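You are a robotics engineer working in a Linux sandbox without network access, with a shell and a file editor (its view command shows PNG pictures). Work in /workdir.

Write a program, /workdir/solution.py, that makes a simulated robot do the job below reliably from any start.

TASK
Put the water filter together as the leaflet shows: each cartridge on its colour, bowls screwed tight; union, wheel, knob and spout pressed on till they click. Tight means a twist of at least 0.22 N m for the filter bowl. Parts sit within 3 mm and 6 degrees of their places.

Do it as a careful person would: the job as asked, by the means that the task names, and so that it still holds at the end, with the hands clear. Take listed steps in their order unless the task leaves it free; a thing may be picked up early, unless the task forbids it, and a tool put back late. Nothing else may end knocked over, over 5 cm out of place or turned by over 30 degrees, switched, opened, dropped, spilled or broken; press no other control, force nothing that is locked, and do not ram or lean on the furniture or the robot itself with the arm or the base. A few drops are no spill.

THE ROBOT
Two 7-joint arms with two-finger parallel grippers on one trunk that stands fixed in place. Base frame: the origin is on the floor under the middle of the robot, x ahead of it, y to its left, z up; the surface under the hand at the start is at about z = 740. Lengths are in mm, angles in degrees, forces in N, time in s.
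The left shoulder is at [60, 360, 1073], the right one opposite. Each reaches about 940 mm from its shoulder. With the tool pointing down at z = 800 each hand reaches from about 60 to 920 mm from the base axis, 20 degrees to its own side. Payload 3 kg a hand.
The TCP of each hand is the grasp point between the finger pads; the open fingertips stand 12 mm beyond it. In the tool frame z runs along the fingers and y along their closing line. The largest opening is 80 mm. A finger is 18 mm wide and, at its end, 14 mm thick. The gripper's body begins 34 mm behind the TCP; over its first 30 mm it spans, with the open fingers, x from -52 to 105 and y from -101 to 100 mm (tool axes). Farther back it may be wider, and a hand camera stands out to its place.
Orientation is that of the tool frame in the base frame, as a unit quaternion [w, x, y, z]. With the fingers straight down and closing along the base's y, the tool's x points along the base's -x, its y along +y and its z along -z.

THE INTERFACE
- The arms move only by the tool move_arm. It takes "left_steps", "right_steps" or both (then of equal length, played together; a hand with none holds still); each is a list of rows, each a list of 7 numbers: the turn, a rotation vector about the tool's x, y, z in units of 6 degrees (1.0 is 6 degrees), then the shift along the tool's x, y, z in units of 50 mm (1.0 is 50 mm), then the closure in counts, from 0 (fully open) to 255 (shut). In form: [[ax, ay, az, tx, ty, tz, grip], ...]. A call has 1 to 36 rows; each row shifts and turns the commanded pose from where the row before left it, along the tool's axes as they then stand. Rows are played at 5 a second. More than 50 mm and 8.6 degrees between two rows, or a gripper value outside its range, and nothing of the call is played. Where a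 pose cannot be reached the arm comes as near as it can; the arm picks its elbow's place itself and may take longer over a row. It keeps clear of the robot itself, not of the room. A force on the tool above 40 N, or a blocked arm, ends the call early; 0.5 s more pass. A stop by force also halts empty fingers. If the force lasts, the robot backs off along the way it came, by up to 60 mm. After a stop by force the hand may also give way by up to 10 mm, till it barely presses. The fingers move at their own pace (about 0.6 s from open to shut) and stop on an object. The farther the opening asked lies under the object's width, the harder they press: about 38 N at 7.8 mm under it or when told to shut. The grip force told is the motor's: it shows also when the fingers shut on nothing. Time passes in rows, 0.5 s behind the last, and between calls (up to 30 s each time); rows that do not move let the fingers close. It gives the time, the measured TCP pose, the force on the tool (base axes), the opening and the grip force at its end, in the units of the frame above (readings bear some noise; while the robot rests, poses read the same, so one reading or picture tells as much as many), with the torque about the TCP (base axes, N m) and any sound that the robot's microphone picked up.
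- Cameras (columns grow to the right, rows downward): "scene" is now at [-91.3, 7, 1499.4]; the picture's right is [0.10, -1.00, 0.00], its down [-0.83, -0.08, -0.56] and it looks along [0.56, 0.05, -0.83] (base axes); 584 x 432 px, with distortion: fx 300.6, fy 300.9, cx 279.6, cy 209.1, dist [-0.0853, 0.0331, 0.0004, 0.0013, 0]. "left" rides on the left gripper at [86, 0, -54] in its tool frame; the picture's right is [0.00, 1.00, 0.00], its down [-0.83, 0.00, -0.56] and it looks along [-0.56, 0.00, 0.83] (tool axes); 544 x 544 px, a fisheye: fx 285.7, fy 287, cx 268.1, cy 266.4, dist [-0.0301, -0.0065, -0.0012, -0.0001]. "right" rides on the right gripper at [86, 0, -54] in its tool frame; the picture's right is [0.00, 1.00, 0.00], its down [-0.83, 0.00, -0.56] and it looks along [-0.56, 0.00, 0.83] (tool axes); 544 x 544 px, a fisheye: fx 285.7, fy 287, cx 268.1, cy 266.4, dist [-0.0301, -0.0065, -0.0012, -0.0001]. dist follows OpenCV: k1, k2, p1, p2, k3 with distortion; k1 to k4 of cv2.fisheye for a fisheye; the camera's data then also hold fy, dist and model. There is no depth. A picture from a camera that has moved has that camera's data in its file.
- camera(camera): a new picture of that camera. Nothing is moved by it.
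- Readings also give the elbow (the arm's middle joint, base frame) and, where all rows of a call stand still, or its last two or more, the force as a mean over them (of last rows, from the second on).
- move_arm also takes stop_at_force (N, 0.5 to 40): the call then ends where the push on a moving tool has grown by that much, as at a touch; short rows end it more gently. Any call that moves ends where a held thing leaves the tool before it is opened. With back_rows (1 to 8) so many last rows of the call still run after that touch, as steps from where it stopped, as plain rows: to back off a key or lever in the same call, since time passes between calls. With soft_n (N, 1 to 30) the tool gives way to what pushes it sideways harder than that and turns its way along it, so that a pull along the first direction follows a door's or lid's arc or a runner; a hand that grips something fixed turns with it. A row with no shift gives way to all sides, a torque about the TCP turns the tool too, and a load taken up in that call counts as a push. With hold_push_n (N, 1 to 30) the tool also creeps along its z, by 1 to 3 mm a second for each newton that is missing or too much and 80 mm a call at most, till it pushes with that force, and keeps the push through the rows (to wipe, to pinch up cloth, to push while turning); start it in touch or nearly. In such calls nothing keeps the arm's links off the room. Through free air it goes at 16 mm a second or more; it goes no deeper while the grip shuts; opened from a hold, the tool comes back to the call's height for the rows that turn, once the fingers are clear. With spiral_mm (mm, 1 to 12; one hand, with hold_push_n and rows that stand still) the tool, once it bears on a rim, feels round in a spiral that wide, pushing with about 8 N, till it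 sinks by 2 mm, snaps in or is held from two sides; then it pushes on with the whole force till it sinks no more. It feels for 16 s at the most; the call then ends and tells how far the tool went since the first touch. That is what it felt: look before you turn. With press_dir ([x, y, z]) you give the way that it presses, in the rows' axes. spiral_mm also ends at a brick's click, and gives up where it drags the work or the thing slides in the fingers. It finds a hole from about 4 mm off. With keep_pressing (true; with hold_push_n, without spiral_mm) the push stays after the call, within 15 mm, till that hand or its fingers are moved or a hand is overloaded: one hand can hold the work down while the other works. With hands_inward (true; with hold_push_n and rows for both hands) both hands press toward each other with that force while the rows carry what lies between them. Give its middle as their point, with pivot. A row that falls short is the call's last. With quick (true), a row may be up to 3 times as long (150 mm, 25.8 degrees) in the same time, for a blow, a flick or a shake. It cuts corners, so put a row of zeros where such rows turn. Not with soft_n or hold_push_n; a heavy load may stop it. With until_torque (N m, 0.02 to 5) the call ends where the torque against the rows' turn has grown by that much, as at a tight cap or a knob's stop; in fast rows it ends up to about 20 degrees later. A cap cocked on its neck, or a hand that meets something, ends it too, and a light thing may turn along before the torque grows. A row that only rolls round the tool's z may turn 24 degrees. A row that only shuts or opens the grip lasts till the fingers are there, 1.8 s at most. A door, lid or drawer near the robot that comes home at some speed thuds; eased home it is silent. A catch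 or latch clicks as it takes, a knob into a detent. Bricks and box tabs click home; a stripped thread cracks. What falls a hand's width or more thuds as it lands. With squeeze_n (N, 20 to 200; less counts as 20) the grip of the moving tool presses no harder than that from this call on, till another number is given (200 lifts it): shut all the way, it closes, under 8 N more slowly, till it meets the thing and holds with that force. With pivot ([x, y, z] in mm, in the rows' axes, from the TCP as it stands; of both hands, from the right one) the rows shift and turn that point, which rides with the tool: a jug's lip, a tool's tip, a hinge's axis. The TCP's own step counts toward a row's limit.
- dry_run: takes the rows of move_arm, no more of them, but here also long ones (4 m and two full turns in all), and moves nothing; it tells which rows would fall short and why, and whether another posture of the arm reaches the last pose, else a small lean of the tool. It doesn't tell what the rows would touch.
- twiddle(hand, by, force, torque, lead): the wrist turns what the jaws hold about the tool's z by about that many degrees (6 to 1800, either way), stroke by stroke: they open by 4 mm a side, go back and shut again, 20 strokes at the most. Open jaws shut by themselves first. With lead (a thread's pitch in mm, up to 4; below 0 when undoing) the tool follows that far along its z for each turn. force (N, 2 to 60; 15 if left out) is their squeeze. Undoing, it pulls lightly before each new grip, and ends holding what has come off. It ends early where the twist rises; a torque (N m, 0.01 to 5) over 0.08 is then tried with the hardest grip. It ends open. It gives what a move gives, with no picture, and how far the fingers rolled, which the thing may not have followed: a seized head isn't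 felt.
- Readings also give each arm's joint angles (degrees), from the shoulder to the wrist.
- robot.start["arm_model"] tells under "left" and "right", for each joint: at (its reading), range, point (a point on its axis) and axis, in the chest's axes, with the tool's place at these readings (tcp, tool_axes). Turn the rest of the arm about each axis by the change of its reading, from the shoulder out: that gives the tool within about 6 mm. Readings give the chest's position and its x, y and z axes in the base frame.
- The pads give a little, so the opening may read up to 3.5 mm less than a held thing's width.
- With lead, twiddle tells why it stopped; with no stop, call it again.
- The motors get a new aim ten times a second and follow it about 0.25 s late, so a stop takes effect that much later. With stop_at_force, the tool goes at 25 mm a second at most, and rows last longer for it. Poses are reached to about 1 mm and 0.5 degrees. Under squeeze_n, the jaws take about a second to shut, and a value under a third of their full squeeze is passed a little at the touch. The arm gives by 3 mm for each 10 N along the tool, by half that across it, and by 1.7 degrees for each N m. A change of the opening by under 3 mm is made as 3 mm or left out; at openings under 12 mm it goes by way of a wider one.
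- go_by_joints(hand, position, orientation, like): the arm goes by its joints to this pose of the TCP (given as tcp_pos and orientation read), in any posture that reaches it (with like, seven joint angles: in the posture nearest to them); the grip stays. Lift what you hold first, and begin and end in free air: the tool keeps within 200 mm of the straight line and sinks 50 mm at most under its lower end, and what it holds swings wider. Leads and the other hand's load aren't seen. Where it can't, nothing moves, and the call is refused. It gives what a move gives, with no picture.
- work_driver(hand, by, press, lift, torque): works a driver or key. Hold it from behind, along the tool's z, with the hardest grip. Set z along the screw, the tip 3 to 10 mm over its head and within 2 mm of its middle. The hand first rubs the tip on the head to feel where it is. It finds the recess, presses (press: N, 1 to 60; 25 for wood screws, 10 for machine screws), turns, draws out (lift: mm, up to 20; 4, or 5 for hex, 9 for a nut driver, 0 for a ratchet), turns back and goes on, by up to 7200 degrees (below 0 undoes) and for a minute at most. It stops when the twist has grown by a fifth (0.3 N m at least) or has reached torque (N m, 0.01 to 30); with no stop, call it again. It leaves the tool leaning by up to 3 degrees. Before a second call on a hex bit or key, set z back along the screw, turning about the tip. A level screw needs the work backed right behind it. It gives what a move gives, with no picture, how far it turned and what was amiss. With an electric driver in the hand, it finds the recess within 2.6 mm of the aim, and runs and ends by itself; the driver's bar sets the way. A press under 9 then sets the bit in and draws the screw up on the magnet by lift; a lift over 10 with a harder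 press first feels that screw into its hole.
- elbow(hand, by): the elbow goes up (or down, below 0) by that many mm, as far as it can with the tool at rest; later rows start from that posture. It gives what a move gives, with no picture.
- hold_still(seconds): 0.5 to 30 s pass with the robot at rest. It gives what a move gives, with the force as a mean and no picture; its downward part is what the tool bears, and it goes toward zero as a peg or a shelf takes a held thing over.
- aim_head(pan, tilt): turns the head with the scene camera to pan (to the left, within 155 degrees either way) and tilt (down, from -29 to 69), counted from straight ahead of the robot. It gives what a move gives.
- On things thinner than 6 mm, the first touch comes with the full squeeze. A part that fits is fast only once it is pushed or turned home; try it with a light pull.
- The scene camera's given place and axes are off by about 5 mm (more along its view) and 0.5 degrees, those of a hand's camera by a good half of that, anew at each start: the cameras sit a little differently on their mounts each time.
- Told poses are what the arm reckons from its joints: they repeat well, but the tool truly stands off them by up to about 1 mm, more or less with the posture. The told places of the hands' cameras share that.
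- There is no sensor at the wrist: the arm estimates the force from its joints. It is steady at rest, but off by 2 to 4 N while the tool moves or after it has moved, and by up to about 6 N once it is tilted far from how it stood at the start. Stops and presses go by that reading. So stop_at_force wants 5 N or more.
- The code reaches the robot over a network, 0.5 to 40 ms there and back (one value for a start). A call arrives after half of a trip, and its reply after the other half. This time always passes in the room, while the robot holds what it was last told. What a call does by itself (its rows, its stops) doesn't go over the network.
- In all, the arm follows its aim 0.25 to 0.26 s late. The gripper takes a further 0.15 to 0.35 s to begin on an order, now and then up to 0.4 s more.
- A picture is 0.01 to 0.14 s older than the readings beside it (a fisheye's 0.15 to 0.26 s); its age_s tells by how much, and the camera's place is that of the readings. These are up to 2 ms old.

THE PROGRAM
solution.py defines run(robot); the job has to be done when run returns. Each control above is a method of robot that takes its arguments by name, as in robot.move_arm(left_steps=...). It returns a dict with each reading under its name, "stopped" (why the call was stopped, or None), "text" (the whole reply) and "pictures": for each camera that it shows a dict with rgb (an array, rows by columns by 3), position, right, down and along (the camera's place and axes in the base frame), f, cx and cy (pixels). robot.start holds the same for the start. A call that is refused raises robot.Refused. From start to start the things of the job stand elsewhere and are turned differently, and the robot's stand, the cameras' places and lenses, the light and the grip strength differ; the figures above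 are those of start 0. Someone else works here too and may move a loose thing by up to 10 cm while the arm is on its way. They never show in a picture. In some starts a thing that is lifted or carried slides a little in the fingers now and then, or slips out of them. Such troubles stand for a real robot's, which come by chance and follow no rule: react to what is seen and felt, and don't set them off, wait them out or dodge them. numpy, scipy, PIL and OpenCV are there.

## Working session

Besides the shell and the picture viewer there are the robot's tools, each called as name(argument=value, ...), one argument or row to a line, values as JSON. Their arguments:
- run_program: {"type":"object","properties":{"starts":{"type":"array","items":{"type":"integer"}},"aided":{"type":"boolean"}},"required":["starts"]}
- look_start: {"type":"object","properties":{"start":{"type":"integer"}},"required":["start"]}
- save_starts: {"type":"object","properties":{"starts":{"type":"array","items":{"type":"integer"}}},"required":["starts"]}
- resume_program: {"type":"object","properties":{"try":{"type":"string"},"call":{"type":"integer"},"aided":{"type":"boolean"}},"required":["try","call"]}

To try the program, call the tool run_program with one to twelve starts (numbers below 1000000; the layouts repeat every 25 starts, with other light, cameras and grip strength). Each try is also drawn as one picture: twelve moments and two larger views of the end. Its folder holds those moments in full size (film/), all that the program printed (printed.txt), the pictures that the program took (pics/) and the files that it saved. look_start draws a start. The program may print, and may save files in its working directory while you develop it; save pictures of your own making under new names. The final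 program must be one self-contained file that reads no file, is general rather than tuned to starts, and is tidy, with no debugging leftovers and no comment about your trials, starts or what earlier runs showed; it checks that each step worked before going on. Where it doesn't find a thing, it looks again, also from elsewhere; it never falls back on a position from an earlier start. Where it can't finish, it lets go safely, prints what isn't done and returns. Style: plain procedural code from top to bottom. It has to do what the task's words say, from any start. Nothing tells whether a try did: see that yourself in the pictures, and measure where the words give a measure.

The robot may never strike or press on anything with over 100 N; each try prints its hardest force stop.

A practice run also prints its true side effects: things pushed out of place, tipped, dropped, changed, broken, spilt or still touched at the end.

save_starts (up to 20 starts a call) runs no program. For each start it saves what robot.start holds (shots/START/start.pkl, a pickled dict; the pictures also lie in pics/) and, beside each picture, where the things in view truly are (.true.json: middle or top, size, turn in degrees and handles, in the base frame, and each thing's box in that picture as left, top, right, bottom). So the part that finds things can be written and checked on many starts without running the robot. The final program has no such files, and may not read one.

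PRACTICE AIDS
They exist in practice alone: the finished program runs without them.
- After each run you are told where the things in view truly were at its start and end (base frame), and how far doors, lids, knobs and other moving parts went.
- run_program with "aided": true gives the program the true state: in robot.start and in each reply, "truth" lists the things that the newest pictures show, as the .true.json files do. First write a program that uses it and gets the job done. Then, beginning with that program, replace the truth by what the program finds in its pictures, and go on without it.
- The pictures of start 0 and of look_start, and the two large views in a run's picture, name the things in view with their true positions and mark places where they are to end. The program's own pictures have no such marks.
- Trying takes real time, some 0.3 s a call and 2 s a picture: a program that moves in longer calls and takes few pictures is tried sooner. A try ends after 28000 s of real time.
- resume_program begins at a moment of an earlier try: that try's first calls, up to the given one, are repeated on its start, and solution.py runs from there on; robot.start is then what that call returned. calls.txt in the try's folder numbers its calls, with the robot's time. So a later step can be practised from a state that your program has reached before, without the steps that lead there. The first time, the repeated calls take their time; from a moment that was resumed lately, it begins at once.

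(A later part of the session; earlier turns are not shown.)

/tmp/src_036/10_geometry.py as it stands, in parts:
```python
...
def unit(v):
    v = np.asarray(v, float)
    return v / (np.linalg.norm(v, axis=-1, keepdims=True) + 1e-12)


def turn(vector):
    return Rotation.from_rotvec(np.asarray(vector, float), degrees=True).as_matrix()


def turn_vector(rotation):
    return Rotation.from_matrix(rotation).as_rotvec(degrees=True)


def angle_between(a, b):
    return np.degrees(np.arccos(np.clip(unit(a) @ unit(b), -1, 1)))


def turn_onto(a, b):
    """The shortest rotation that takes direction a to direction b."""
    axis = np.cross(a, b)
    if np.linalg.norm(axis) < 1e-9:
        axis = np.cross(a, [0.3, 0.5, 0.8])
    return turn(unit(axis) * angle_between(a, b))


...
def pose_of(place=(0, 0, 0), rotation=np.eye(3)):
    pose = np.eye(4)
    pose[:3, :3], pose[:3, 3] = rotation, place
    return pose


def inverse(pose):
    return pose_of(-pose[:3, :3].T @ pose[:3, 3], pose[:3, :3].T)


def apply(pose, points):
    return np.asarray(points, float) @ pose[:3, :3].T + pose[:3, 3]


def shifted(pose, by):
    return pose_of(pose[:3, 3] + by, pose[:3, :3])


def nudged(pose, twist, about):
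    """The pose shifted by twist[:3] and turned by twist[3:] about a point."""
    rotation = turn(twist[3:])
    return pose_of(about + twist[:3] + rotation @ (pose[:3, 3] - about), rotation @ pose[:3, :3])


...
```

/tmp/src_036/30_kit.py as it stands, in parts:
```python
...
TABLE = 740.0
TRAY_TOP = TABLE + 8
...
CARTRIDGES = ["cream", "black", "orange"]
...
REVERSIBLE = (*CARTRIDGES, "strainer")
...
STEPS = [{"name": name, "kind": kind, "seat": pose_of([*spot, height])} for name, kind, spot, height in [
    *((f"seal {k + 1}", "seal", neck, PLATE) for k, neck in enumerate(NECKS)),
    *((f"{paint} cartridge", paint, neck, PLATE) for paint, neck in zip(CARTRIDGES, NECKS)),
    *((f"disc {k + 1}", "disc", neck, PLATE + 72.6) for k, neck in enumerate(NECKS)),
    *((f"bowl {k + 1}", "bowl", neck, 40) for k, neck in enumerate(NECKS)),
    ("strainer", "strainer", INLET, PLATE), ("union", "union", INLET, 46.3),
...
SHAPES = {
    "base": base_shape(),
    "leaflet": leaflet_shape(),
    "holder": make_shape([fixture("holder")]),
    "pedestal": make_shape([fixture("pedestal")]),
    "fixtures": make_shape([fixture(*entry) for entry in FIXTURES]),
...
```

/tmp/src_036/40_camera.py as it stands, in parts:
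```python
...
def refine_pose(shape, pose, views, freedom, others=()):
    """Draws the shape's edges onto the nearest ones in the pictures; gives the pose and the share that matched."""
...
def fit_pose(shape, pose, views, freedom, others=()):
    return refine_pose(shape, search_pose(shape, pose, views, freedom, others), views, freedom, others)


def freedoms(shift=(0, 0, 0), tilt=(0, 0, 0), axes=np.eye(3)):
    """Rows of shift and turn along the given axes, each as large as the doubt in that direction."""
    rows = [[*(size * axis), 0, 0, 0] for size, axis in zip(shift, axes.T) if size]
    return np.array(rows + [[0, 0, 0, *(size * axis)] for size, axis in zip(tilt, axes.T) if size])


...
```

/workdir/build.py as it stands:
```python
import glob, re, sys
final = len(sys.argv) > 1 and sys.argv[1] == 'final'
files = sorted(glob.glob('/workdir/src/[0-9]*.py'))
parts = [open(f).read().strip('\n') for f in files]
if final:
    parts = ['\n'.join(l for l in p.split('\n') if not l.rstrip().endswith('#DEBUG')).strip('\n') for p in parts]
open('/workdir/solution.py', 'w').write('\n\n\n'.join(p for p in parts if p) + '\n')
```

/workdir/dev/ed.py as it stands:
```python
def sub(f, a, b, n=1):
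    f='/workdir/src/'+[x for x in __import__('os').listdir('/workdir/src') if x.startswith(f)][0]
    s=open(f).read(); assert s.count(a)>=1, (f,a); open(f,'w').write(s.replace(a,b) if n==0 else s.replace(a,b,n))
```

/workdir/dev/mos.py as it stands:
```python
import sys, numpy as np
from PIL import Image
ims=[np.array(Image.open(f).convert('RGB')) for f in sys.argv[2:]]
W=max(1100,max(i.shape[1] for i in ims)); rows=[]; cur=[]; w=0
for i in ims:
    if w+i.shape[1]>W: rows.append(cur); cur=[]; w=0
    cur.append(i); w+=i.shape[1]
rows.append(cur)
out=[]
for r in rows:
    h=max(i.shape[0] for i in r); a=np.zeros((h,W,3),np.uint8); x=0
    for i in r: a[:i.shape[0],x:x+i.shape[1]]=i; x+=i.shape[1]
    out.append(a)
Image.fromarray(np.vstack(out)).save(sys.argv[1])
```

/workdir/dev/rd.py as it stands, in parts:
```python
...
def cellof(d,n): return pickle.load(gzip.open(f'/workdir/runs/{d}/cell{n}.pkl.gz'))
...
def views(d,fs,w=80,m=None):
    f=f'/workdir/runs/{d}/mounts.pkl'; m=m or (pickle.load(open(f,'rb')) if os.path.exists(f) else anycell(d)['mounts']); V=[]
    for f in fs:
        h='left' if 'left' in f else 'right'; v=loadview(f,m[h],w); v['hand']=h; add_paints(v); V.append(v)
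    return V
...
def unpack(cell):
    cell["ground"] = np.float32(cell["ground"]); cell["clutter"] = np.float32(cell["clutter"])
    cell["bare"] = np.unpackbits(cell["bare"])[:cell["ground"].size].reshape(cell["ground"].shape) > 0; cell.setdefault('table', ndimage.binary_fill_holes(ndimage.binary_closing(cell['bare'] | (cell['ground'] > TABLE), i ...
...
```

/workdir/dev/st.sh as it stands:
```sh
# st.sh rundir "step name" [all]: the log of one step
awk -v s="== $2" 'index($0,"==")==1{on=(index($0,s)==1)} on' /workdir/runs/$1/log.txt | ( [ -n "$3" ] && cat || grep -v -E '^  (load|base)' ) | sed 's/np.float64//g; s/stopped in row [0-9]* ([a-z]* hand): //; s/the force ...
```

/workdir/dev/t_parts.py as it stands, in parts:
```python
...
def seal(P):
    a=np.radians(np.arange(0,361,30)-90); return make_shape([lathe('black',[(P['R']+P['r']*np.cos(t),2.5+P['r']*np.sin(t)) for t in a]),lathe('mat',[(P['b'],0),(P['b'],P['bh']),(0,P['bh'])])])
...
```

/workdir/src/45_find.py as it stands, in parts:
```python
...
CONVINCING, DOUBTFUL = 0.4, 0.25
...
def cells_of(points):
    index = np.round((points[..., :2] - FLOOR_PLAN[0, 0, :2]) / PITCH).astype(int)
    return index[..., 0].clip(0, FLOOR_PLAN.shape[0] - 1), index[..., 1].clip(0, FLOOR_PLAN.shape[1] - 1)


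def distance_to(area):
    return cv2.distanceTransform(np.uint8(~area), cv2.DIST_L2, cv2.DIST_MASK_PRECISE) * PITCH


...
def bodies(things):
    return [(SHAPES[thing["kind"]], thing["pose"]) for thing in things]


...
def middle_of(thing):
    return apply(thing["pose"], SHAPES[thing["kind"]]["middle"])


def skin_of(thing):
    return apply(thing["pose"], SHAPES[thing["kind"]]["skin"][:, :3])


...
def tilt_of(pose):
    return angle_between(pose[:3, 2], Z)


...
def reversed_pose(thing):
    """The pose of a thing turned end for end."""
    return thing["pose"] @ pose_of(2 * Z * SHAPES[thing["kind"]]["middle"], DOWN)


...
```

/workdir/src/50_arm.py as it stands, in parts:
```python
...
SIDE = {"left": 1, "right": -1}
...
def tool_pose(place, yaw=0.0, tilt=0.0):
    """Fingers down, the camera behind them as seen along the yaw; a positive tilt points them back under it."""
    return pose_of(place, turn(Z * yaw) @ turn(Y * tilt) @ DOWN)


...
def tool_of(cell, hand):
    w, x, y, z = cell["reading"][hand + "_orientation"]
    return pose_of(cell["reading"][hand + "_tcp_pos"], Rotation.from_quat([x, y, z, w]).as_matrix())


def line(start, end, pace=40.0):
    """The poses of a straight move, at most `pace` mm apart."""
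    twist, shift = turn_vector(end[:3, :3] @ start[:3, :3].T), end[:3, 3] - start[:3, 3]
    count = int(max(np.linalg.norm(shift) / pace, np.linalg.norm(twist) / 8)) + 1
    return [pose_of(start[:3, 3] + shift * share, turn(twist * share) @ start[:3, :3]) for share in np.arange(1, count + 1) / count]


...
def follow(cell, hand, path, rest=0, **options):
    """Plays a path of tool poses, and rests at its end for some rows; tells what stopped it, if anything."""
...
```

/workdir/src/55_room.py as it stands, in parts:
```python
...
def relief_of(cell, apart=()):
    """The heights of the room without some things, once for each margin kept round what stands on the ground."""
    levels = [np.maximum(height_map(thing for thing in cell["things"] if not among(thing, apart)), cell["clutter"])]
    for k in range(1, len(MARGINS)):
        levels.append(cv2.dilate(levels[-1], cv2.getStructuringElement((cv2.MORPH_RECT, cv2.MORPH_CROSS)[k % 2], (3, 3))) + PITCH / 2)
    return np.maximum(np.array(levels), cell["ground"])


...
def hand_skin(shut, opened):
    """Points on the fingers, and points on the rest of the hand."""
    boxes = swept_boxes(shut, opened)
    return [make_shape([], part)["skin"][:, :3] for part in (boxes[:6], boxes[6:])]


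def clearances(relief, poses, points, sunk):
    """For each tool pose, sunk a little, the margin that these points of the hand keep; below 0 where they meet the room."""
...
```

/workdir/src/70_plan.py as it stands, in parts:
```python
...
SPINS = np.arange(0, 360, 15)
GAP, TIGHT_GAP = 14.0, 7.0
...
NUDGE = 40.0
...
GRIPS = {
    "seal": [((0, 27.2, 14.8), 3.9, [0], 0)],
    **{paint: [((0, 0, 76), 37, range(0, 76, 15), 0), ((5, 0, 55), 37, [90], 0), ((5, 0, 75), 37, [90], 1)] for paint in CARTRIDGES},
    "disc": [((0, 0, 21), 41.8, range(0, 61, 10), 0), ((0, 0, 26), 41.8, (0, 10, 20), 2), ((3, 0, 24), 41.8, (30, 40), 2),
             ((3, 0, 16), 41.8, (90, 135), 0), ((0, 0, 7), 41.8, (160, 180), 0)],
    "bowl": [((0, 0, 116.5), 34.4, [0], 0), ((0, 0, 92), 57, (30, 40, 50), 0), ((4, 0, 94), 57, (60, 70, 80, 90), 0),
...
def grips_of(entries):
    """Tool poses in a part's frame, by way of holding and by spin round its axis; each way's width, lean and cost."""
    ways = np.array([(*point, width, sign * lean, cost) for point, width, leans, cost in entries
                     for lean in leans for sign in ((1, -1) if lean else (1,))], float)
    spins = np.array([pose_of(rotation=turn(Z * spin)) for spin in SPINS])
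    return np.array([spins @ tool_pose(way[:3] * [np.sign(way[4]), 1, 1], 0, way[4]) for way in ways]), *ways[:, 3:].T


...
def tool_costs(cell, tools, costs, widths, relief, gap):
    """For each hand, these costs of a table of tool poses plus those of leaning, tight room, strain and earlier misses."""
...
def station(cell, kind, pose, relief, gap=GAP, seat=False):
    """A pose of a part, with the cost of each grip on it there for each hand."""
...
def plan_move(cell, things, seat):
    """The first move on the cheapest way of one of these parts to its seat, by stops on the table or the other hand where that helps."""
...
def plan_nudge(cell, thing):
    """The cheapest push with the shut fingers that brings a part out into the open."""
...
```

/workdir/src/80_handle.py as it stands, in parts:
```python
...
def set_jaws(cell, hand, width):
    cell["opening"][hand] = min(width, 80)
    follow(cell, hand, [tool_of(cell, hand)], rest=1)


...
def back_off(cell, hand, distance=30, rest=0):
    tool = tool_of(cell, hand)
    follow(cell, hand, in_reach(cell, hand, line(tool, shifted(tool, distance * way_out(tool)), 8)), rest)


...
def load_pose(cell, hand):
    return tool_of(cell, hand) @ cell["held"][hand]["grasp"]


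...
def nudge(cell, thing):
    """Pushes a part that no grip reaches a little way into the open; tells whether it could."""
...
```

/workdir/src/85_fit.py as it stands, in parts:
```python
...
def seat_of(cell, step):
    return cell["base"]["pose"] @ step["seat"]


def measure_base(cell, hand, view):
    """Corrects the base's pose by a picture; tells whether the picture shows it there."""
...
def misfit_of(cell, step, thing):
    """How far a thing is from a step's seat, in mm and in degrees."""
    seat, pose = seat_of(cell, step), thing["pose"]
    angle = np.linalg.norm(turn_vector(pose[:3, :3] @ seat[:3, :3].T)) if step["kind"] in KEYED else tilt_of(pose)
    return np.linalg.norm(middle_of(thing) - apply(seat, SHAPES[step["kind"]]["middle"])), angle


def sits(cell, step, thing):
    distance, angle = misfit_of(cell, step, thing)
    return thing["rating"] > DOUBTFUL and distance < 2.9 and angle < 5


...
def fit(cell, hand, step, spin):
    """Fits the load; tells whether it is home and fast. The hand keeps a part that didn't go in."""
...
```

```bash
cd /workdir; cp -r src /tmp/src_039; cat > /tmp/e.py <<'EOF'
from ed import sub
# seal descent
sub('80', '''    path = line(tool_of(cell, hand), above, 5) + line(above, shifted(grip, -5 * Z * (kind == "seal")), 2.5)
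    follow(cell, hand, path, stop_at_force=5 if kind == "seal" else 8)
''', '''    path = line(tool_of(cell, hand), above, 5) + line(above, shifted(grip, -1.5 * Z * (kind == "seal")), 2.5)
    follow(cell, hand, path, stop_at_force=14 if kind == "seal" else 8)
''')
sub('80', '''    if short < -1.4:
        back_off(cell, hand, -short)
    if short > 3 or not''', '''    if short > (1.7 if kind == "seal" else 3) or not''')
# leaning seal
sub('70', '''def starts_of(cell, thing):
    """The stations that a thing is at. Its own way up and a hand that has seen it closely are preferred."""
    under = [other for other in cell["things"] if other["kind"] == "pedestal" and thing["kind"] == "seal"
             and np.linalg.norm(middle_of(other) - middle_of(thing)) < 15]
    relief, poses = relief_of(cell, [thing, *under]), [thing["pose"]]
    if thing["kind"] in REVERSIBLE:
        poses.append(reversed_pose(thing))
    sunk = max(0, TABLE - skin_of(thing)[:, 2].min())
    starts = [{**station(cell, thing["kind"], shifted(pose, Z * sunk), relief, gap), "thing": thing}
              for pose in poses for gap in (GAP, TIGHT_GAP)]
    for start, hand in itertools.product(starts, SIDE):
        start[hand] += 2 * thing''', '''def levelled(seal):
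    """A seal's pose as the pads will level it, and a cost for each pinch: one that leans is taken at its highest point."""
    leaning = tilt_of(seal) > 5
    summit = seal[:3, 3] + 27 * leaning * unit(Z - seal[2, 2] * seal[:3, 2])
    level = nudged(seal, np.r_[0, 0, 0, turn_vector(turn_onto(seal[:3, 2], Z))], summit)
    pinches = (level @ grips_of(GRIPS["seal"])[0])[..., :2, 3]
    return level, leaning * (np.linalg.norm(pinches - summit[:2], axis=-1) / 6) ** 2


def starts_of(cell, thing):
    """The stations that a thing is at. Its own way up and a hand that has seen it closely are preferred."""
    under = [other for other in cell["things"] if other["kind"] == "pedestal" and thing["kind"] == "seal"
             and np.linalg.norm(middle_of(other) - middle_of(thing)) < 9]
    pose, extra = levelled(thing["pose"]) if thing["kind"] == "seal" else (thing["pose"], 0)
    relief, poses = relief_of(cell, [thing, *under]), [pose] + [reversed_pose(thing)] * (thing["kind"] in REVERSIBLE)
    sunk = max(0, TABLE - skin_of(thing)[:, 2].min())
    starts = [{**station(cell, thing["kind"], shifted(pose, Z * sunk), relief, gap), "thing": thing}
              for pose in poses for gap in (GAP, TIGHT_GAP)]
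    for start, hand in itertools.product(starts, SIDE):
        start[hand] += extra + 2 * thing''')
sub('45', '''"wheel": (0, 20, 90), "knob": (0, 20, 90), **''', '''"wheel": (0, 20, 90), "knob": (0, 20, 90), "seal": (0, 15), **''')
# fitted things are not found again
sub('45', '''        rivals = [other for other in found if''', '''        thing["credit"] *= all(np.linalg.norm(middle_of(thing) - middle_of(other)) > 12 for other in things if other["kind"] == kind)
        rivals = [other for other in found if''')
sub('90', '''    if not np.isfinite(move["cost"]) and not nudge(cell, thing):
        cell["unsure"] = True
''', '''    if not np.isfinite(move["cost"]) and not nudge(cell, thing):
        cell["refuted"].append(thing)
        cell["unsure"] = True
''')
# base measurement
sub('85', '''def measure_base(cell, hand, view):
    """Corrects the base's pose by a picture; tells whether the picture shows it there."""
    load = cell["held"][hand]
    others = bodies(cell["things"][1:]) + ([(SHAPES[load["kind"]], load_pose(cell, hand))] if load else [])
    fits = [fit_pose(SHAPES["base"], cell["base"]["pose"], [view], scale * freedoms((1, 1, 0.5), (0, 0, 0.4)), others) for scale in (1, 3)]
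    pose, matched = max(fits, key=lambda fit: fit[1])
''', '''def measure_base(cell, views, part):
    """Corrects the base's pose by pictures, in which a part hides some of it; tells whether they show it there."""
    before, doubt, others = cell["base"]["pose"], freedoms((1, 1, 0.5), (0, 0, 0.4)), bodies([*cell["things"][1:], part])
    fits = [refine_pose(SHAPES["base"], before, views, doubt, others)]
    fits += [fit_pose(SHAPES["base"], before, views, scale * doubt, others) for scale in (1, 3)]
    pose, matched = max(fits, key=lambda fit: fit[1] - 0.025 * np.linalg.norm((fit[0] - before)[:2] @ [[70, -70], [0, 0], [0, 0], [1, 1]], axis=0).max())
''')
sub('85', '''not measure_base(cell, hand, above):''', '''not measure_base(cell, [above], load_of(cell, hand)):''')
sub('85', '''measure_base(cell, hand, views[0])):''', '''measure_base(cell, views, load_of(cell, hand))):''')
sub('85', '''    measure_base(cell, hand, view)
''', '''    measure_base(cell, [view], {"kind": step["kind"], "pose": seat_of(cell, step)})
''')
sub('80', '''def grasp(cell, hand, kind''', '''def load_of(cell, hand):
    return {"kind": cell["held"][hand]["kind"], "pose": load_pose(cell, hand)}


def grasp(cell, hand, kind''')
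sub('80', '''    load = cell["held"][hand]
    thing = {"kind": load["kind"], "pose": load_pose(cell, hand)}
    set_jaws(cell, hand, load["width"] + gap)
''', '''    thing = load_of(cell, hand)
    set_jaws(cell, hand, cell["held"][hand]["width"] + gap)
''')
sub('85', '''def sits(cell, step, thing):
    distance, angle = misfit_of(cell, step, thing)
    return thing["rating"] > DOUBTFUL and distance < 2.9 and angle < 5
''', '''def sits(cell, step, thing, slack=2.9):
    distance, angle = misfit_of(cell, step, thing)
    return thing["rating"] > DOUBTFUL and distance < slack and angle < 5
''')
sub('90', '''    if thing.pop("fast", False) and sits(cell, step, thing):
        cell["things"] = [other for other in cell["things"] if other is not thing]
        return True
''', '''    if thing.pop("fast", False):
        measure_base(cell, views, thing)
        if sits(cell, step, thing, 4):
            cell["things"] = [other for other in cell["things"] if other is not thing]
            return True
''')
# grips on the end faces
sub('70', '''# Ways to hold a part: the TCP's place in it (x counts toward the hand), the width there, leans from its axis, and a cost.''',
'''# Ways to hold a part: the TCP's place in it (x counts toward the hand), the width there, leans from its axis, a cost,
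# and for a grip on its end faces the fingers' roll.''')
sub('70', '''((0, 0, -2), 31.8, (160, 180), 0)],''', '''((0, 0, -2), 31.8, (160, 180), 0), ((5, 0, 8.5), 17, [90], 4, 90)],''')
sub('70', '''((0, 0, -1), 25.2, (160, 180), 0)],''', '''((0, 0, -1), 25.2, (160, 180), 0), ((5, 0, 12), 23.5, [90], 4, 90)],''')
sub('70', '''    ways = np.array([(*point, width, sign * lean, cost) for point, width, leans, cost in entries
                     for lean in leans for sign in ((1, -1) if lean else (1,))], float)
    spins = np.array([pose_of(rotation=turn(Z * spin)) for spin in SPINS])
    return np.array([spins @ tool_pose(way[:3] * [np.sign(way[4]), 1, 1], 0, way[4]) for way in ways]), *ways[:, 3:].T
''', '''    ways = np.array([(*point, width, sign * lean, cost, sum(roll)) for point, width, leans, cost, *roll in entries
                     for lean in leans for sign in ((1, -1) if lean else (1,))], float)
    tools = [tool_pose(way[:3] * [np.sign(way[4]), 1, 1], 0, way[4]) @ pose_of(rotation=turn(Z * way[6])) for way in ways]
    return np.array([[pose_of(rotation=turn(Z * spin)) @ tool for spin in SPINS] for tool in tools]), *ways[:, 3:6].T
''')
sub('70', '''LAID = {"disc": 37, "bowl": 90, "strainer": 90, "spout": 90, **{paint: 90 for paint in CARTRIDGES}}''', '''LAID = {"disc": 37, **dict.fromkeys(("bowl", "strainer", "wheel", "knob", "spout", *CARTRIDGES), 90)}''')
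EOF
cd dev; python - < /tmp/e.py; grep -n "def unit" -A3 ../src/10_geometry.py; grep -n "def turn_onto" -A6 ../src/10_geometry.py; ls ../runs/039_start52/cellS*; cat > t_tmp.py <<'EOF'
from rd import *
def show(m):
    if not np.isfinite(m['cost']): return 'NONE'
    T=m['from']@m['grip']
    return f"{m['hand'][0]}{m['cost']:.0f} L{angle_between(m['grip'][:3,2],-Z):.0f} w{m['width']} lean{angle_between(T[:3,2],-Z):.0f} at{T[:3,3].round(1)}"+(f"H{angle_between(m['taken'][0][:3,2],-Z):.0f}" if 'meeting' in m else ' seat' if m['seats'] else f" t{tilt_of(m['to']):.0f}")
for d,n,kind,k in (('039_start52','S4','knob',15),('039_start52','S7','knob',15),('039_start53','S2','seal',2),('039_start53','S3','seal',2)):
    cell=unpack(cellof(d,n)); cell['missed']=[]; t=[t for t in cell['things'] if t['kind']==kind and 'seat' not in t][0]
    print(middle_of(t).round(),t['pose'][:3,2].round(2),cell['base']['pose'][:3,0].round(2))
    for _ in range(3):
        t0=time.time(); m=plan_move(cell,[t],cell['base']['pose']@STEPS[k]['seat']); print(' ',show(m),round(time.time()-t0))
        if not np.isfinite(m['cost']) or m['seats']: break
        t['pose']=m['to']
EOF
python t_tmp.py
```

```text
20:def unit(v):
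21-    v = np.asarray(v, float)
22-    return v / (np.linalg.norm(v, axis=-1, keepdims=True) + 1e-12)
23-
37:def turn_onto(a, b):
38-    """The shortest rotation that takes direction a to direction b."""
39-    axis = np.cross(a, b)
40-    if np.linalg.norm(axis) < 1e-9:
41-        axis = np.cross(a, [0.3, 0.5, 0.8])
42-    return turn(unit(axis) * angle_between(a, b))
43-
../runs/039_start52/cellS1.pkl.gz
../runs/039_start52/cellS10.pkl.gz
../runs/039_start52/cellS11.pkl.gz
../runs/039_start52/cellS12.pkl.gz
../runs/039_start52/cellS13.pkl.gz
../runs/039_start52/cellS14.pkl.gz
../runs/039_start52/cellS15.pkl.gz
../runs/039_start52/cellS16.pkl.gz
../runs/039_start52/cellS17.pkl.gz
../runs/039_start52/cellS18.pkl.gz
../runs/039_start52/cellS19.pkl.gz
../runs/039_start52/cellS2.pkl.gz
../runs/039_start52/cellS20.pkl.gz
../runs/039_start52/cellS3.pkl.gz
../runs/039_start52/cellS4.pkl.gz
../runs/039_start52/cellS5.pkl.gz
../runs/039_start52/cellS6.pkl.gz
../runs/039_start52/cellS7.pkl.gz
../runs/039_start52/cellS8.pkl.gz
../runs/039_start52/cellS9.pkl.gz
[ 503. -153.  760.] [-0.04  0.1   0.99] [-0.99  0.15  0.  ]
  r17 L10 w25.2 lean4 at[ 502.3 -151.5  772.7] seat 1
[415. 157. 787.] [-0.41  0.9  -0.09] [-0.99  0.15  0.  ]
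  NONE 4
[561. 312. 757.] [0.26 0.08 0.96] [-0.94  0.34  0.  ]
  l7 L0 w3.9 lean0 at[534.7 305.2 777.2] seat 0
[563. 314. 757.] [0.26 0.1  0.96] [-0.94  0.34  0.  ]
  l7 L0 w3.9 lean0 at[536.8 306.5 777. ] seat 0
```

```bash
cd /workdir/dev; cat > t_tmp.py <<'EOF'
from rd import *
cell=unpack(cellof('039_start52','S7')); cell['missed']=[]; t=[t for t in cell['things'] if t['kind']=='knob' and 'seat' not in t][0]
print(apply(inverse(cell['base']['pose']),middle_of(t)).round(1), (inverse(cell['base']['pose'])@t['pose'])[:3,2].round(2))
st=starts_of(cell,t)[1]; grips,widths,leans,ex=grips_of(GRIPS['knob']); rel=relief_of(cell,[t]); tools=st['pose']@grips
for w in range(len(grips)):
    lean, slope = angle_between(tools[w,:, :3, 2], -Z), np.abs(angle_between(tools[w,:, :3, 1], Z) - 90)
    ok=np.flatnonzero((lean<62)&(slope<26))
    if len(ok):
        f,b=hand_skin(widths[w],widths[w]+TIGHT_GAP)
        print(leans[w],widths[w],lean[ok].round(),clearances(rel,tools[w,ok],f,0),clearances(rel,tools[w,ok],b,1),st['left'][w,ok].round())
EOF
python t_tmp.py; python mos.py /tmp/m.png $(ls ../runs/039_start52/s*inspect_knob.jpg | sed -n 2,3p)
```

```text
[ 22.5 -13.   47. ] [ 0.54 -0.83 -0.09]
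35.0 25.2 [62. 60. 62.] [-2.  2. -2.] [-2. -2. -2.] [inf inf inf]
-35.0 25.2 [60. 62. 62.] [ 2. -2. -2.] [-2. -2. -2.] [inf inf inf]
45.0 25.2 [52. 50. 52.] [-2.  0. -2.] [-2. -2. -2.] [inf inf inf]
-45.0 25.2 [50. 52. 52.] [ 0. -2. -2.] [-2. -2. -2.] [inf inf inf]
55.0 25.2 [43. 40. 43.] [-2.  0. -2.] [-2. -2. -2.] [inf inf inf]
-55.0 25.2 [40. 43. 43.] [ 0. -2. -2.] [-2. -2. -2.] [inf inf inf]
90.0 25.2 [16.  5. 16.] [-2.  6. -2.] [-2. -2. -2.] [inf inf inf]
-90.0 25.2 [ 5. 16. 16.] [ 6. -2. -2.] [-2. -2. -2.] [inf inf inf]
115.0 25.2 [24. 20. 24.] [-2.  0. -2.] [-2. -2. -2.] [inf inf inf]
-115.0 25.2 [20. 24. 24.] [ 0. -2. -2.] [-2. -2. -2.] [inf inf inf]
135.0 25.2 [42. 40. 42.] [-2. -2. -2.] [-2. -2. -2.] [inf inf inf]
-135.0 25.2 [40. 42. 42.] [-2. -2. -2.] [-2. -2. -2.] [inf inf inf]
90.0 23.5 [60. 45. 30. 16.  5. 16. 30. 45. 60.] [-2. -2. -2. -2. -2. -2. -2. -2. -2.] [-2. -2. -2. -2. -2. -2. -2. -2. -2.] [inf inf inf inf inf inf inf inf inf]
-90.0 23.5 [ 5. 16. 30. 45. 60. 60. 45. 30. 16.] [-2. -2. -2. -2. -2. -2. -2. -2. -2.] [-2. -2. -2. -2. -2. -2. -2. -2. -2.] [inf inf inf inf inf inf inf inf inf]
```

View /tmp/m.png

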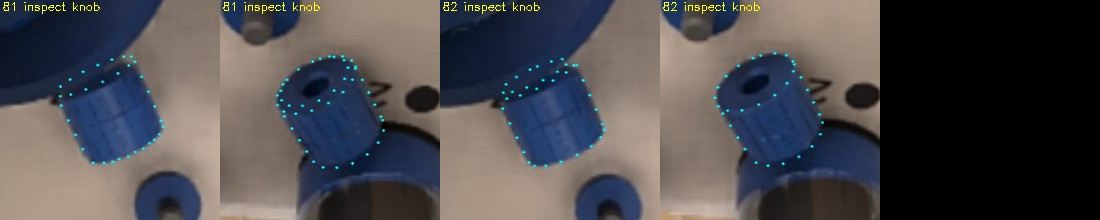

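```bash
cd /workdir; cat > /tmp/e.py <<'EOF'
from ed import sub
sub('70', '''    room, inland = np.minimum(distance_to(without[0] > TRAY_TOP + 15), 110), distance_to(~cell["table"])
    grips, widths, _, _ = grips_of([((0, 0, 0), 0, (0, 20, 40), 0)])
''', '''    floor = np.maximum(cell["ground"], skin[:, 2].min())
    room, inland = np.minimum(distance_to(without[0] > floor + 23), 110), distance_to(~cell["table"])
    grips, widths, _, _ = grips_of([((0, 0, 0), 0, (0, 20, 40, 55), 0)])
''')
sub('70', '''17 + cell["ground"][cells_of(np.linspace''', '''17 + floor[cells_of(np.linspace''')
EOF
cd dev; python - < /tmp/e.py; cat > t_tmp.py <<'EOF'
from rd import *
for n in ('S7','S9'):
    cell=unpack(cellof('039_start52',n)); cell['missed']=[]; t=[t for t in cell['things'] if t['kind']=='knob' and 'seat' not in t][0]; I=inverse(cell['base']['pose'])
    for k in range(3):
        t0=time.time(); q=plan_nudge(cell,t); print(n,q['cost'],time.time()-t0)
        if not np.isfinite(q['cost']): break
        print((I[:3,:3]@q['way']).round(2),(I@q['tool'])[:3,3].round(),(I@q['tool'])[:3,2].round(2),q['hand']); t['pose']=shifted(t['pose'],NUDGE*q['way'])
        m=plan_move(cell,[t],cell['base']['pose']@STEPS[15]['seat']); print(m['cost'],m.get('seats'))
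        if np.isfinite(m['cost']): break
EOF
python t_tmp.py
```

```text
S7 inf 0.5607209205627441
S9 inf 0.4793875217437744
```

```bash
cd /workdir/dev; cat > t_tmp.py <<'EOF'
from rd import *
cell=unpack(cellof('039_start52','S7')); cell['missed']=[]; t=[t for t in cell['things'] if t['kind']=='knob' and 'seat' not in t][0]; I=inverse(cell['base']['pose'])
skin, middle, whole, without = skin_of(t), middle_of(t), relief_of(cell), relief_of(cell, [t])
grips, widths, leans, _ = grips_of([((0, 0, 0), 0, (0, 20, 40, 55), 0)])
for a in range(0,360,20):
    way=turn(Z*a)@X; lane = skin[np.abs((skin - middle) @ np.cross(Z, way)) < 8]; out=[]
    for back,h in ((20,17),(16,17),(20,22),(16,22)):
        start = lane[(lane @ way).argmin()] - back * way; start[2]=skin[:,2].min()+h; tools=pose_of(start)@grips
        f=tool_costs(cell,tools,np.zeros(grips.shape[:2]),widths,whole,0)['left']
        out.append([round(float(min(99,(f+tool_costs(cell,pose_of(L*way)@tools,np.zeros(grips.shape[:2]),widths,without,0)['left']).min()))) for L in (0,24,46)])
    if np.min(out)<99: print((I[:3,:3]@way).round(1),out,[round(np.mean(without[0][cells_of(skin + s * way)] > skin[:, 2] + 2),2) for s in (0,13,26,40)])
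EOF
python t_tmp.py
```

```text
[-1.  -0.1  0. ] [[99, 99, 99], [99, 99, 99], [28, 20, 22], [20, 20, 21]] [np.float64(0.0), np.float64(0.0), np.float64(0.0), np.float64(0.0)]
[0.9 0.5 0. ] [[99, 99, 99], [99, 99, 99], [22, 99, 99], [99, 99, 99]] [np.float64(0.0), np.float64(0.0), np.float64(0.0), np.float64(0.0)]
[0.7 0.7 0. ] [[19, 99, 99], [99, 99, 99], [11, 14, 33], [47, 99, 99]] [np.float64(0.0), np.float64(0.0), np.float64(0.0), np.float64(0.0)]
[0.4 0.9 0. ] [[15, 99, 99], [17, 99, 99], [6, 10, 99], [10, 16, 99]] [np.float64(0.0), np.float64(0.06), np.float64(0.19), np.float64(0.17)]
[0. 1. 0.] [[14, 99, 99], [15, 99, 99], [7, 10, 99], [9, 13, 99]] [np.float64(0.0), np.float64(0.22), np.float64(0.47), np.float64(0.62)]
[-0.3  0.9  0. ] [[99, 99, 99], [99, 99, 99], [14, 99, 99], [17, 99, 99]] [np.float64(0.0), np.float64(0.29), np.float64(0.64), np.float64(1.0)]
[-0.9  0.5  0. ] [[99, 99, 99], [99, 99, 99], [11, 13, 99], [15, 33, 99]] [np.float64(0.0), np.float64(0.19), np.float64(0.44), np.float64(0.59)]
[-1.   0.2  0. ] [[99, 99, 99], [99, 99, 99], [10, 11, 99], [13, 19, 99]] [np.float64(0.0), np.float64(0.1), np.float64(0.18), np.float64(0.11)]
```

```bash
cd /workdir; cat > /tmp/e.py <<'EOF'
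from ed import sub
sub('70', '''17 + floor[cells_of(np.linspace''', '''12 + min(0.4 * np.ptp(skin[:, 2]), 10) + floor[cells_of(np.linspace''')
EOF
cd dev; python - < /tmp/e.py; cat > t_tmp.py <<'EOF'
from rd import *
for n in ('S7','S9'):
    cell=unpack(cellof('039_start52',n)); cell['missed']=[]; t=[t for t in cell['things'] if t['kind']=='knob' and 'seat' not in t][0]; I=inverse(cell['base']['pose'])
    for k in range(3):
        t0=time.time(); q=plan_nudge(cell,t); print(n,q['cost'],time.time()-t0)
        if not np.isfinite(q['cost']): break
        print((I[:3,:3]@q['way']).round(2),(I@q['tool'])[:3,3].round(),(I@q['tool'])[:3,2].round(2),q['hand']); t['pose']=shifted(t['pose'],NUDGE*q['way'])
        m=plan_move(cell,[t],cell['base']['pose']@STEPS[15]['seat']); print(m['cost'],m.get('seats'))
        if np.isfinite(m['cost']): break
EOF
python t_tmp.py; cd ..; for s in wheel knob spout; do sh dev/st.sh 039_start50 $s | grep -v -E "^(leaflet|surveyed| pregrasp| down| side| watch)" | cut -c1-100; done
```

```text
S7 21.31225310120591 0.9659180641174316
[-0.99 -0.15  0.  ] [ 58. -11.  56.] [-0.09  0.64 -0.77] left
inf None
S7 inf 0.6229636669158936
S9 17.830046930753134 0.9667339324951172
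[-0.99 -0.15  0.  ] [ 58. -12.  56.] [-0.09  0.64 -0.77] left
inf None
S9 inf 0.6460092067718506
== wheel call 545
inspect right wheel r0.42 d0.8 t19/19
 bore -1 -0.0
 bore -1 -0.1
SPOIL wheel 21.6
wheel right cost 21.6 lean 20.0 handover t 1564.7 1997
 shut 30.6 30.2 of 31.8
 shut 30.8 29.7 of 31.8
 handed True [array([-1., -2., -2.]), array([ 2., -1., -1.])] [array([ 14., 2., 7., 132., 98., 71., 
 put down [ 0.5 -0. -0. ] 30.8
wheel ['r0.52 d1.4 t3/180 c0.52']
knob ['r0.54 [349, -238, 759] t2 c0.54']
spout ['r0.34 [346, -296, 813] t2 c0.34', 'r0.23 [355, 690, 756] t92 c0.16']
inspect right wheel r0.47 d1.5 t0/180
 bore -1 1.7
 bore -1 1.1
wheel right cost 18.4 lean 180.0 handover t 1757.8 2208
 shut 30.2 30.5 of 31.8
 shut 30.6 30.4 of 31.8
 handed True [array([ 2., -0., 1.]), array([-1., -1., -2.])] [array([ 13., 0., 7., 134., 96., 70., 5
 insert [ 0.4 -0. 9.2] [-0.8, -0.9, -0.8] 0
 insert [-0.4 0.3 0.9] [-0.6, 0.5, -0.4] 0
 ! move_arm snap touch
 push [-0.6 0.7 -0.4] [-3.0, -0.4, -1.0] 1
 seen [ 0. -0.1 -0.4] r0.48 d0.5 t1/0 0.6
== knob call 665
inspect right knob r0.43 [348, -238, 758] t2
 bore -1 -0.1
 bore -1 -0.1
SPOIL knob 24.3
knob right cost 24.3 lean 45.0 handover t 1868.7 2349
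 shut 23.8 30.0 of 25.2
 shut 24.1 30.0 of 25.2
 handed True [array([-2., -2., -1.]), array([ 3., -0., -1.])] [array([ 5., 4., 18., 125., 80., 70., 
 put down [0.3 0. 1.1] 23.8
knob ['r0.64 [482, -68, 754] t4 c0.64']
spout ['r0.36 [346, -295, 813] t2 c0.36', 'r0.22 [358, 689, 757] t90 c0.15']
inspect right knob r0.46 [481, -68, 753] t2
 bore -1 2.3
 bore -1 1.0
knob left cost 18.5 lean 180.0 handover t 2070.0 2564
inspect left knob r0.61 [481, -67, 752] t179
 bore 1 2.0
 bore 1 0.9
knob left cost 16.4 lean 180.0 handover t 2095.4 2584
 shut 24.1 29.7 of 25.2
 shut 24.0 30.3 of 25.2
 handed True [array([ 1., -2., -2.]), array([-2., -1., -3.])] [array([ 31., 1., -9., 132., 97., 69.,
 insert [ 0.9 -0.6 10. ] [-2.8, -2.1, -1.5] 0
 insert [ 0.9 -0.5 10.7] [0.3, -1.4, 1.0] 0
 ! move_arm None it sank and bears again, or is held from two sides; the commanded pose is now the m
 spiral [ 0.4 -1.4 1.3] it sank and bears again, or is held from two sides; the commanded pose is no
 ! move_arm snap touch
 push [-0.3 -0.8 -0.9] [-0.7, 0.4, 1.3] 1
 seen [-0.4 0.3 -0.1] r0.38 [488, 16, 793] t1 1.4
== spout call 796
inspect right spout r0.42 [345, -295, 813] t2
SPOIL spout 24.8
spout right cost 24.8 lean 20.0 handover t 2197.0 2750
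 shut 9.2 29.9 of 9.8
 shut 8.6 30.3 of 9.8
 handed True [array([-0., -3., -1.]), array([-1., -1., -2.])] [array([ 15., 8., 12., 107., 54., 76.,
 put down [-0.4 0. -0.8] 8.6
spout ['r0.35 [704, -133, 750] t92 c0.35', 'r0.18 [756, -52, 748] t92 c0.18']
spout ['r0.22 [387, 83, 783] t90 c0.18', 'r0.20 [563, 122, 835] t5 c0.18']
inspect right spout r0.30 [704, -133, 748] t92
spout right cost 16.0 lean 90.0 handover t 2390.9 2997
 shut 8.6 29.8 of 9.8
 ! move_arm None the held thing left the tool; the commanded pose is now the measured one
spout ['r0.40 [634, -73, 750] t91 c0.40', 'r0.17 [637, -34, 813] t0 c0.17']
inspect right spout r0.38 [634, -73, 750] t94
spout right cost 16.1 lean 90.0 handover t 2528.9 3135
 shut 8.6 29.9 of 9.8
 shut 10.0 29.7 of 9.8
 handed True [array([-1., -0., -1.]), array([ 1., -2., -1.])] [array([ 6., 26., 4., 90., 58., 108., 
 insert [ 0. -0. 2.2] [-0.9, -1.8, 0.2] 0
 ! move_arm snap touch
 push [ 0.4 -1.3 0.6] [-3.6, -3.6, 0.5] 1
 seen [0.3 0.1 0. ] r0.45 [571, 5, 845] t0 0.7
END [] 2612.5 3237
```

```bash
cd /workdir; python build.py; echo /workdir/runs/039_start53/cellS2.pkl.gz > resume.txt; echo "cream cartridge" > stop.txt
```

```text
(no output)
```

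resume_program(
  try="039_start53",
  call=225,
  aided=true,
)

```text
start 53: the program ran to its end; ended at 660 s after 85 calls; force stops 0; side effects: none; picture: runs/040_start53/film.png
truly, at the start (base frame, mm): filter base middle [530.0, 81.0, 770.0], turned 160.0 degrees; bowl seal middle [467.0, 307.0, 758.0], turned -88.0 degrees; sediment cartridge middle [536.0, 490.0, 790.0], turned 15.0 degrees; centring disc middle [479.0, 408.0, 759.0], turned -14.0 degrees; bowl seal middle [552.0, 310.0, 758.0], turned -88.0 degrees; carbon cartridge middle [568.0, 561.0, 759.0], turned 4.0 degrees; centring disc middle [560.0, 406.0, 759.0], turned 96.0 degrees; bowl seal middle [637.0, 314.0, 758.0], turned -88.0 degrees; mineral cartridge middle [444.0, 480.0, 790.0], turned -125.0 degrees; centring disc middle [707.0, 511.0, 751.0], turned 108.0 degrees; inlet strainer middle [483.0, 238.0, 747.0], turned 7.0 degrees; filter bowl middle [632.0, -150.0, 776.0], turned 173.0 degrees; filter bowl middle [661.0, -361.0, 776.0], turned -150.0 degrees; filter bowl middle [564.0, -294.0, 777.0], turned 112.0 degrees; hose union middle [370.0, 432.0, 764.0], turned 170.0 degrees; month wheel middle [413.0, -154.0, 756.0], turned -58.0 degrees
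truly, at the end (base frame, mm): filter base middle [530.0, 81.0, 770.0], turned 160.0 degrees; bowl seal middle [520.0, 52.0, 777.0], turned -100.0 degrees; sediment cartridge middle [536.0, 490.0, 790.0], turned 15.0 degrees; centring disc middle [479.0, 408.0, 759.0], turned -14.0 degrees; bowl seal middle [433.0, 84.0, 777.0], turned 59.0 degrees; carbon cartridge middle [568.0, 561.0, 759.0], turned 4.0 degrees; centring disc middle [561.0, 406.0, 759.0], turned 96.0 degrees; bowl seal middle [607.0, 21.0, 777.0], turned -20.0 degrees; mineral cartridge middle [444.0, 480.0, 790.0], turned -125.0 degrees; centring disc middle [707.0, 511.0, 751.0], turned 108.0 degrees; inlet strainer middle [483.0, 238.0, 747.0], turned 7.0 degrees; filter bowl middle [632.0, -150.0, 776.0], turned 173.0 degrees; filter bowl middle [661.0, -361.0, 776.0], turned -150.0 degrees; filter bowl middle [564.0, -294.0, 777.0], turned 112.0 degrees; hose union middle [371.0, 432.0, 764.0], turned 170.0 degrees; month wheel middle [413.0, -154.0, 756.0], turned -58.0 degrees
```

```bash
cd /workdir; sh dev/st.sh 040_start53 "seal 3" | grep -v -E "^[a-z]+ \['" ; rm resume.txt stop.txt; cat > spoil.txt <<'EOF'
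{56: {"seal 2":"route"}, 57: {"seal 3":"route", "strainer":"route"}, 58: {"seal 1":"route", "spout":"route"}, 59: {"union":"route"}}
EOF
```

```text
== seal 3 call 225
surveyed call 279 561.6 439
inspect left seal r0.62 d1.2 t16/16
seal 3 left cost 4.7 lean 0.0 seat t 605.0 465
 pregrasp r0.56 d1.2 t16/16 moved [0. 0.1 0.1] paint 0.8 0.9
 down [ 0.1 -0.1 -1.6] None
 shut 3.7 44.8 of 3.9
 watch [ 75 -24 290] 7.8 0.9 0.1
 side [ 0.2 -0.2 -1.4] 0.6
 insert [-0.1 0.4 15.2] [0.4, -1.7, 1.5] 0
 work [ 1.1 -0.9 9.1] [0.2, 3.3, 15.4]
 work [ 0.2 -0.2 -1.3] [-1.2, 6.5, 27.3]
 seen [-0.5 -0.1 -0.1] r0.60 d1.7 t1/0 1.4
```

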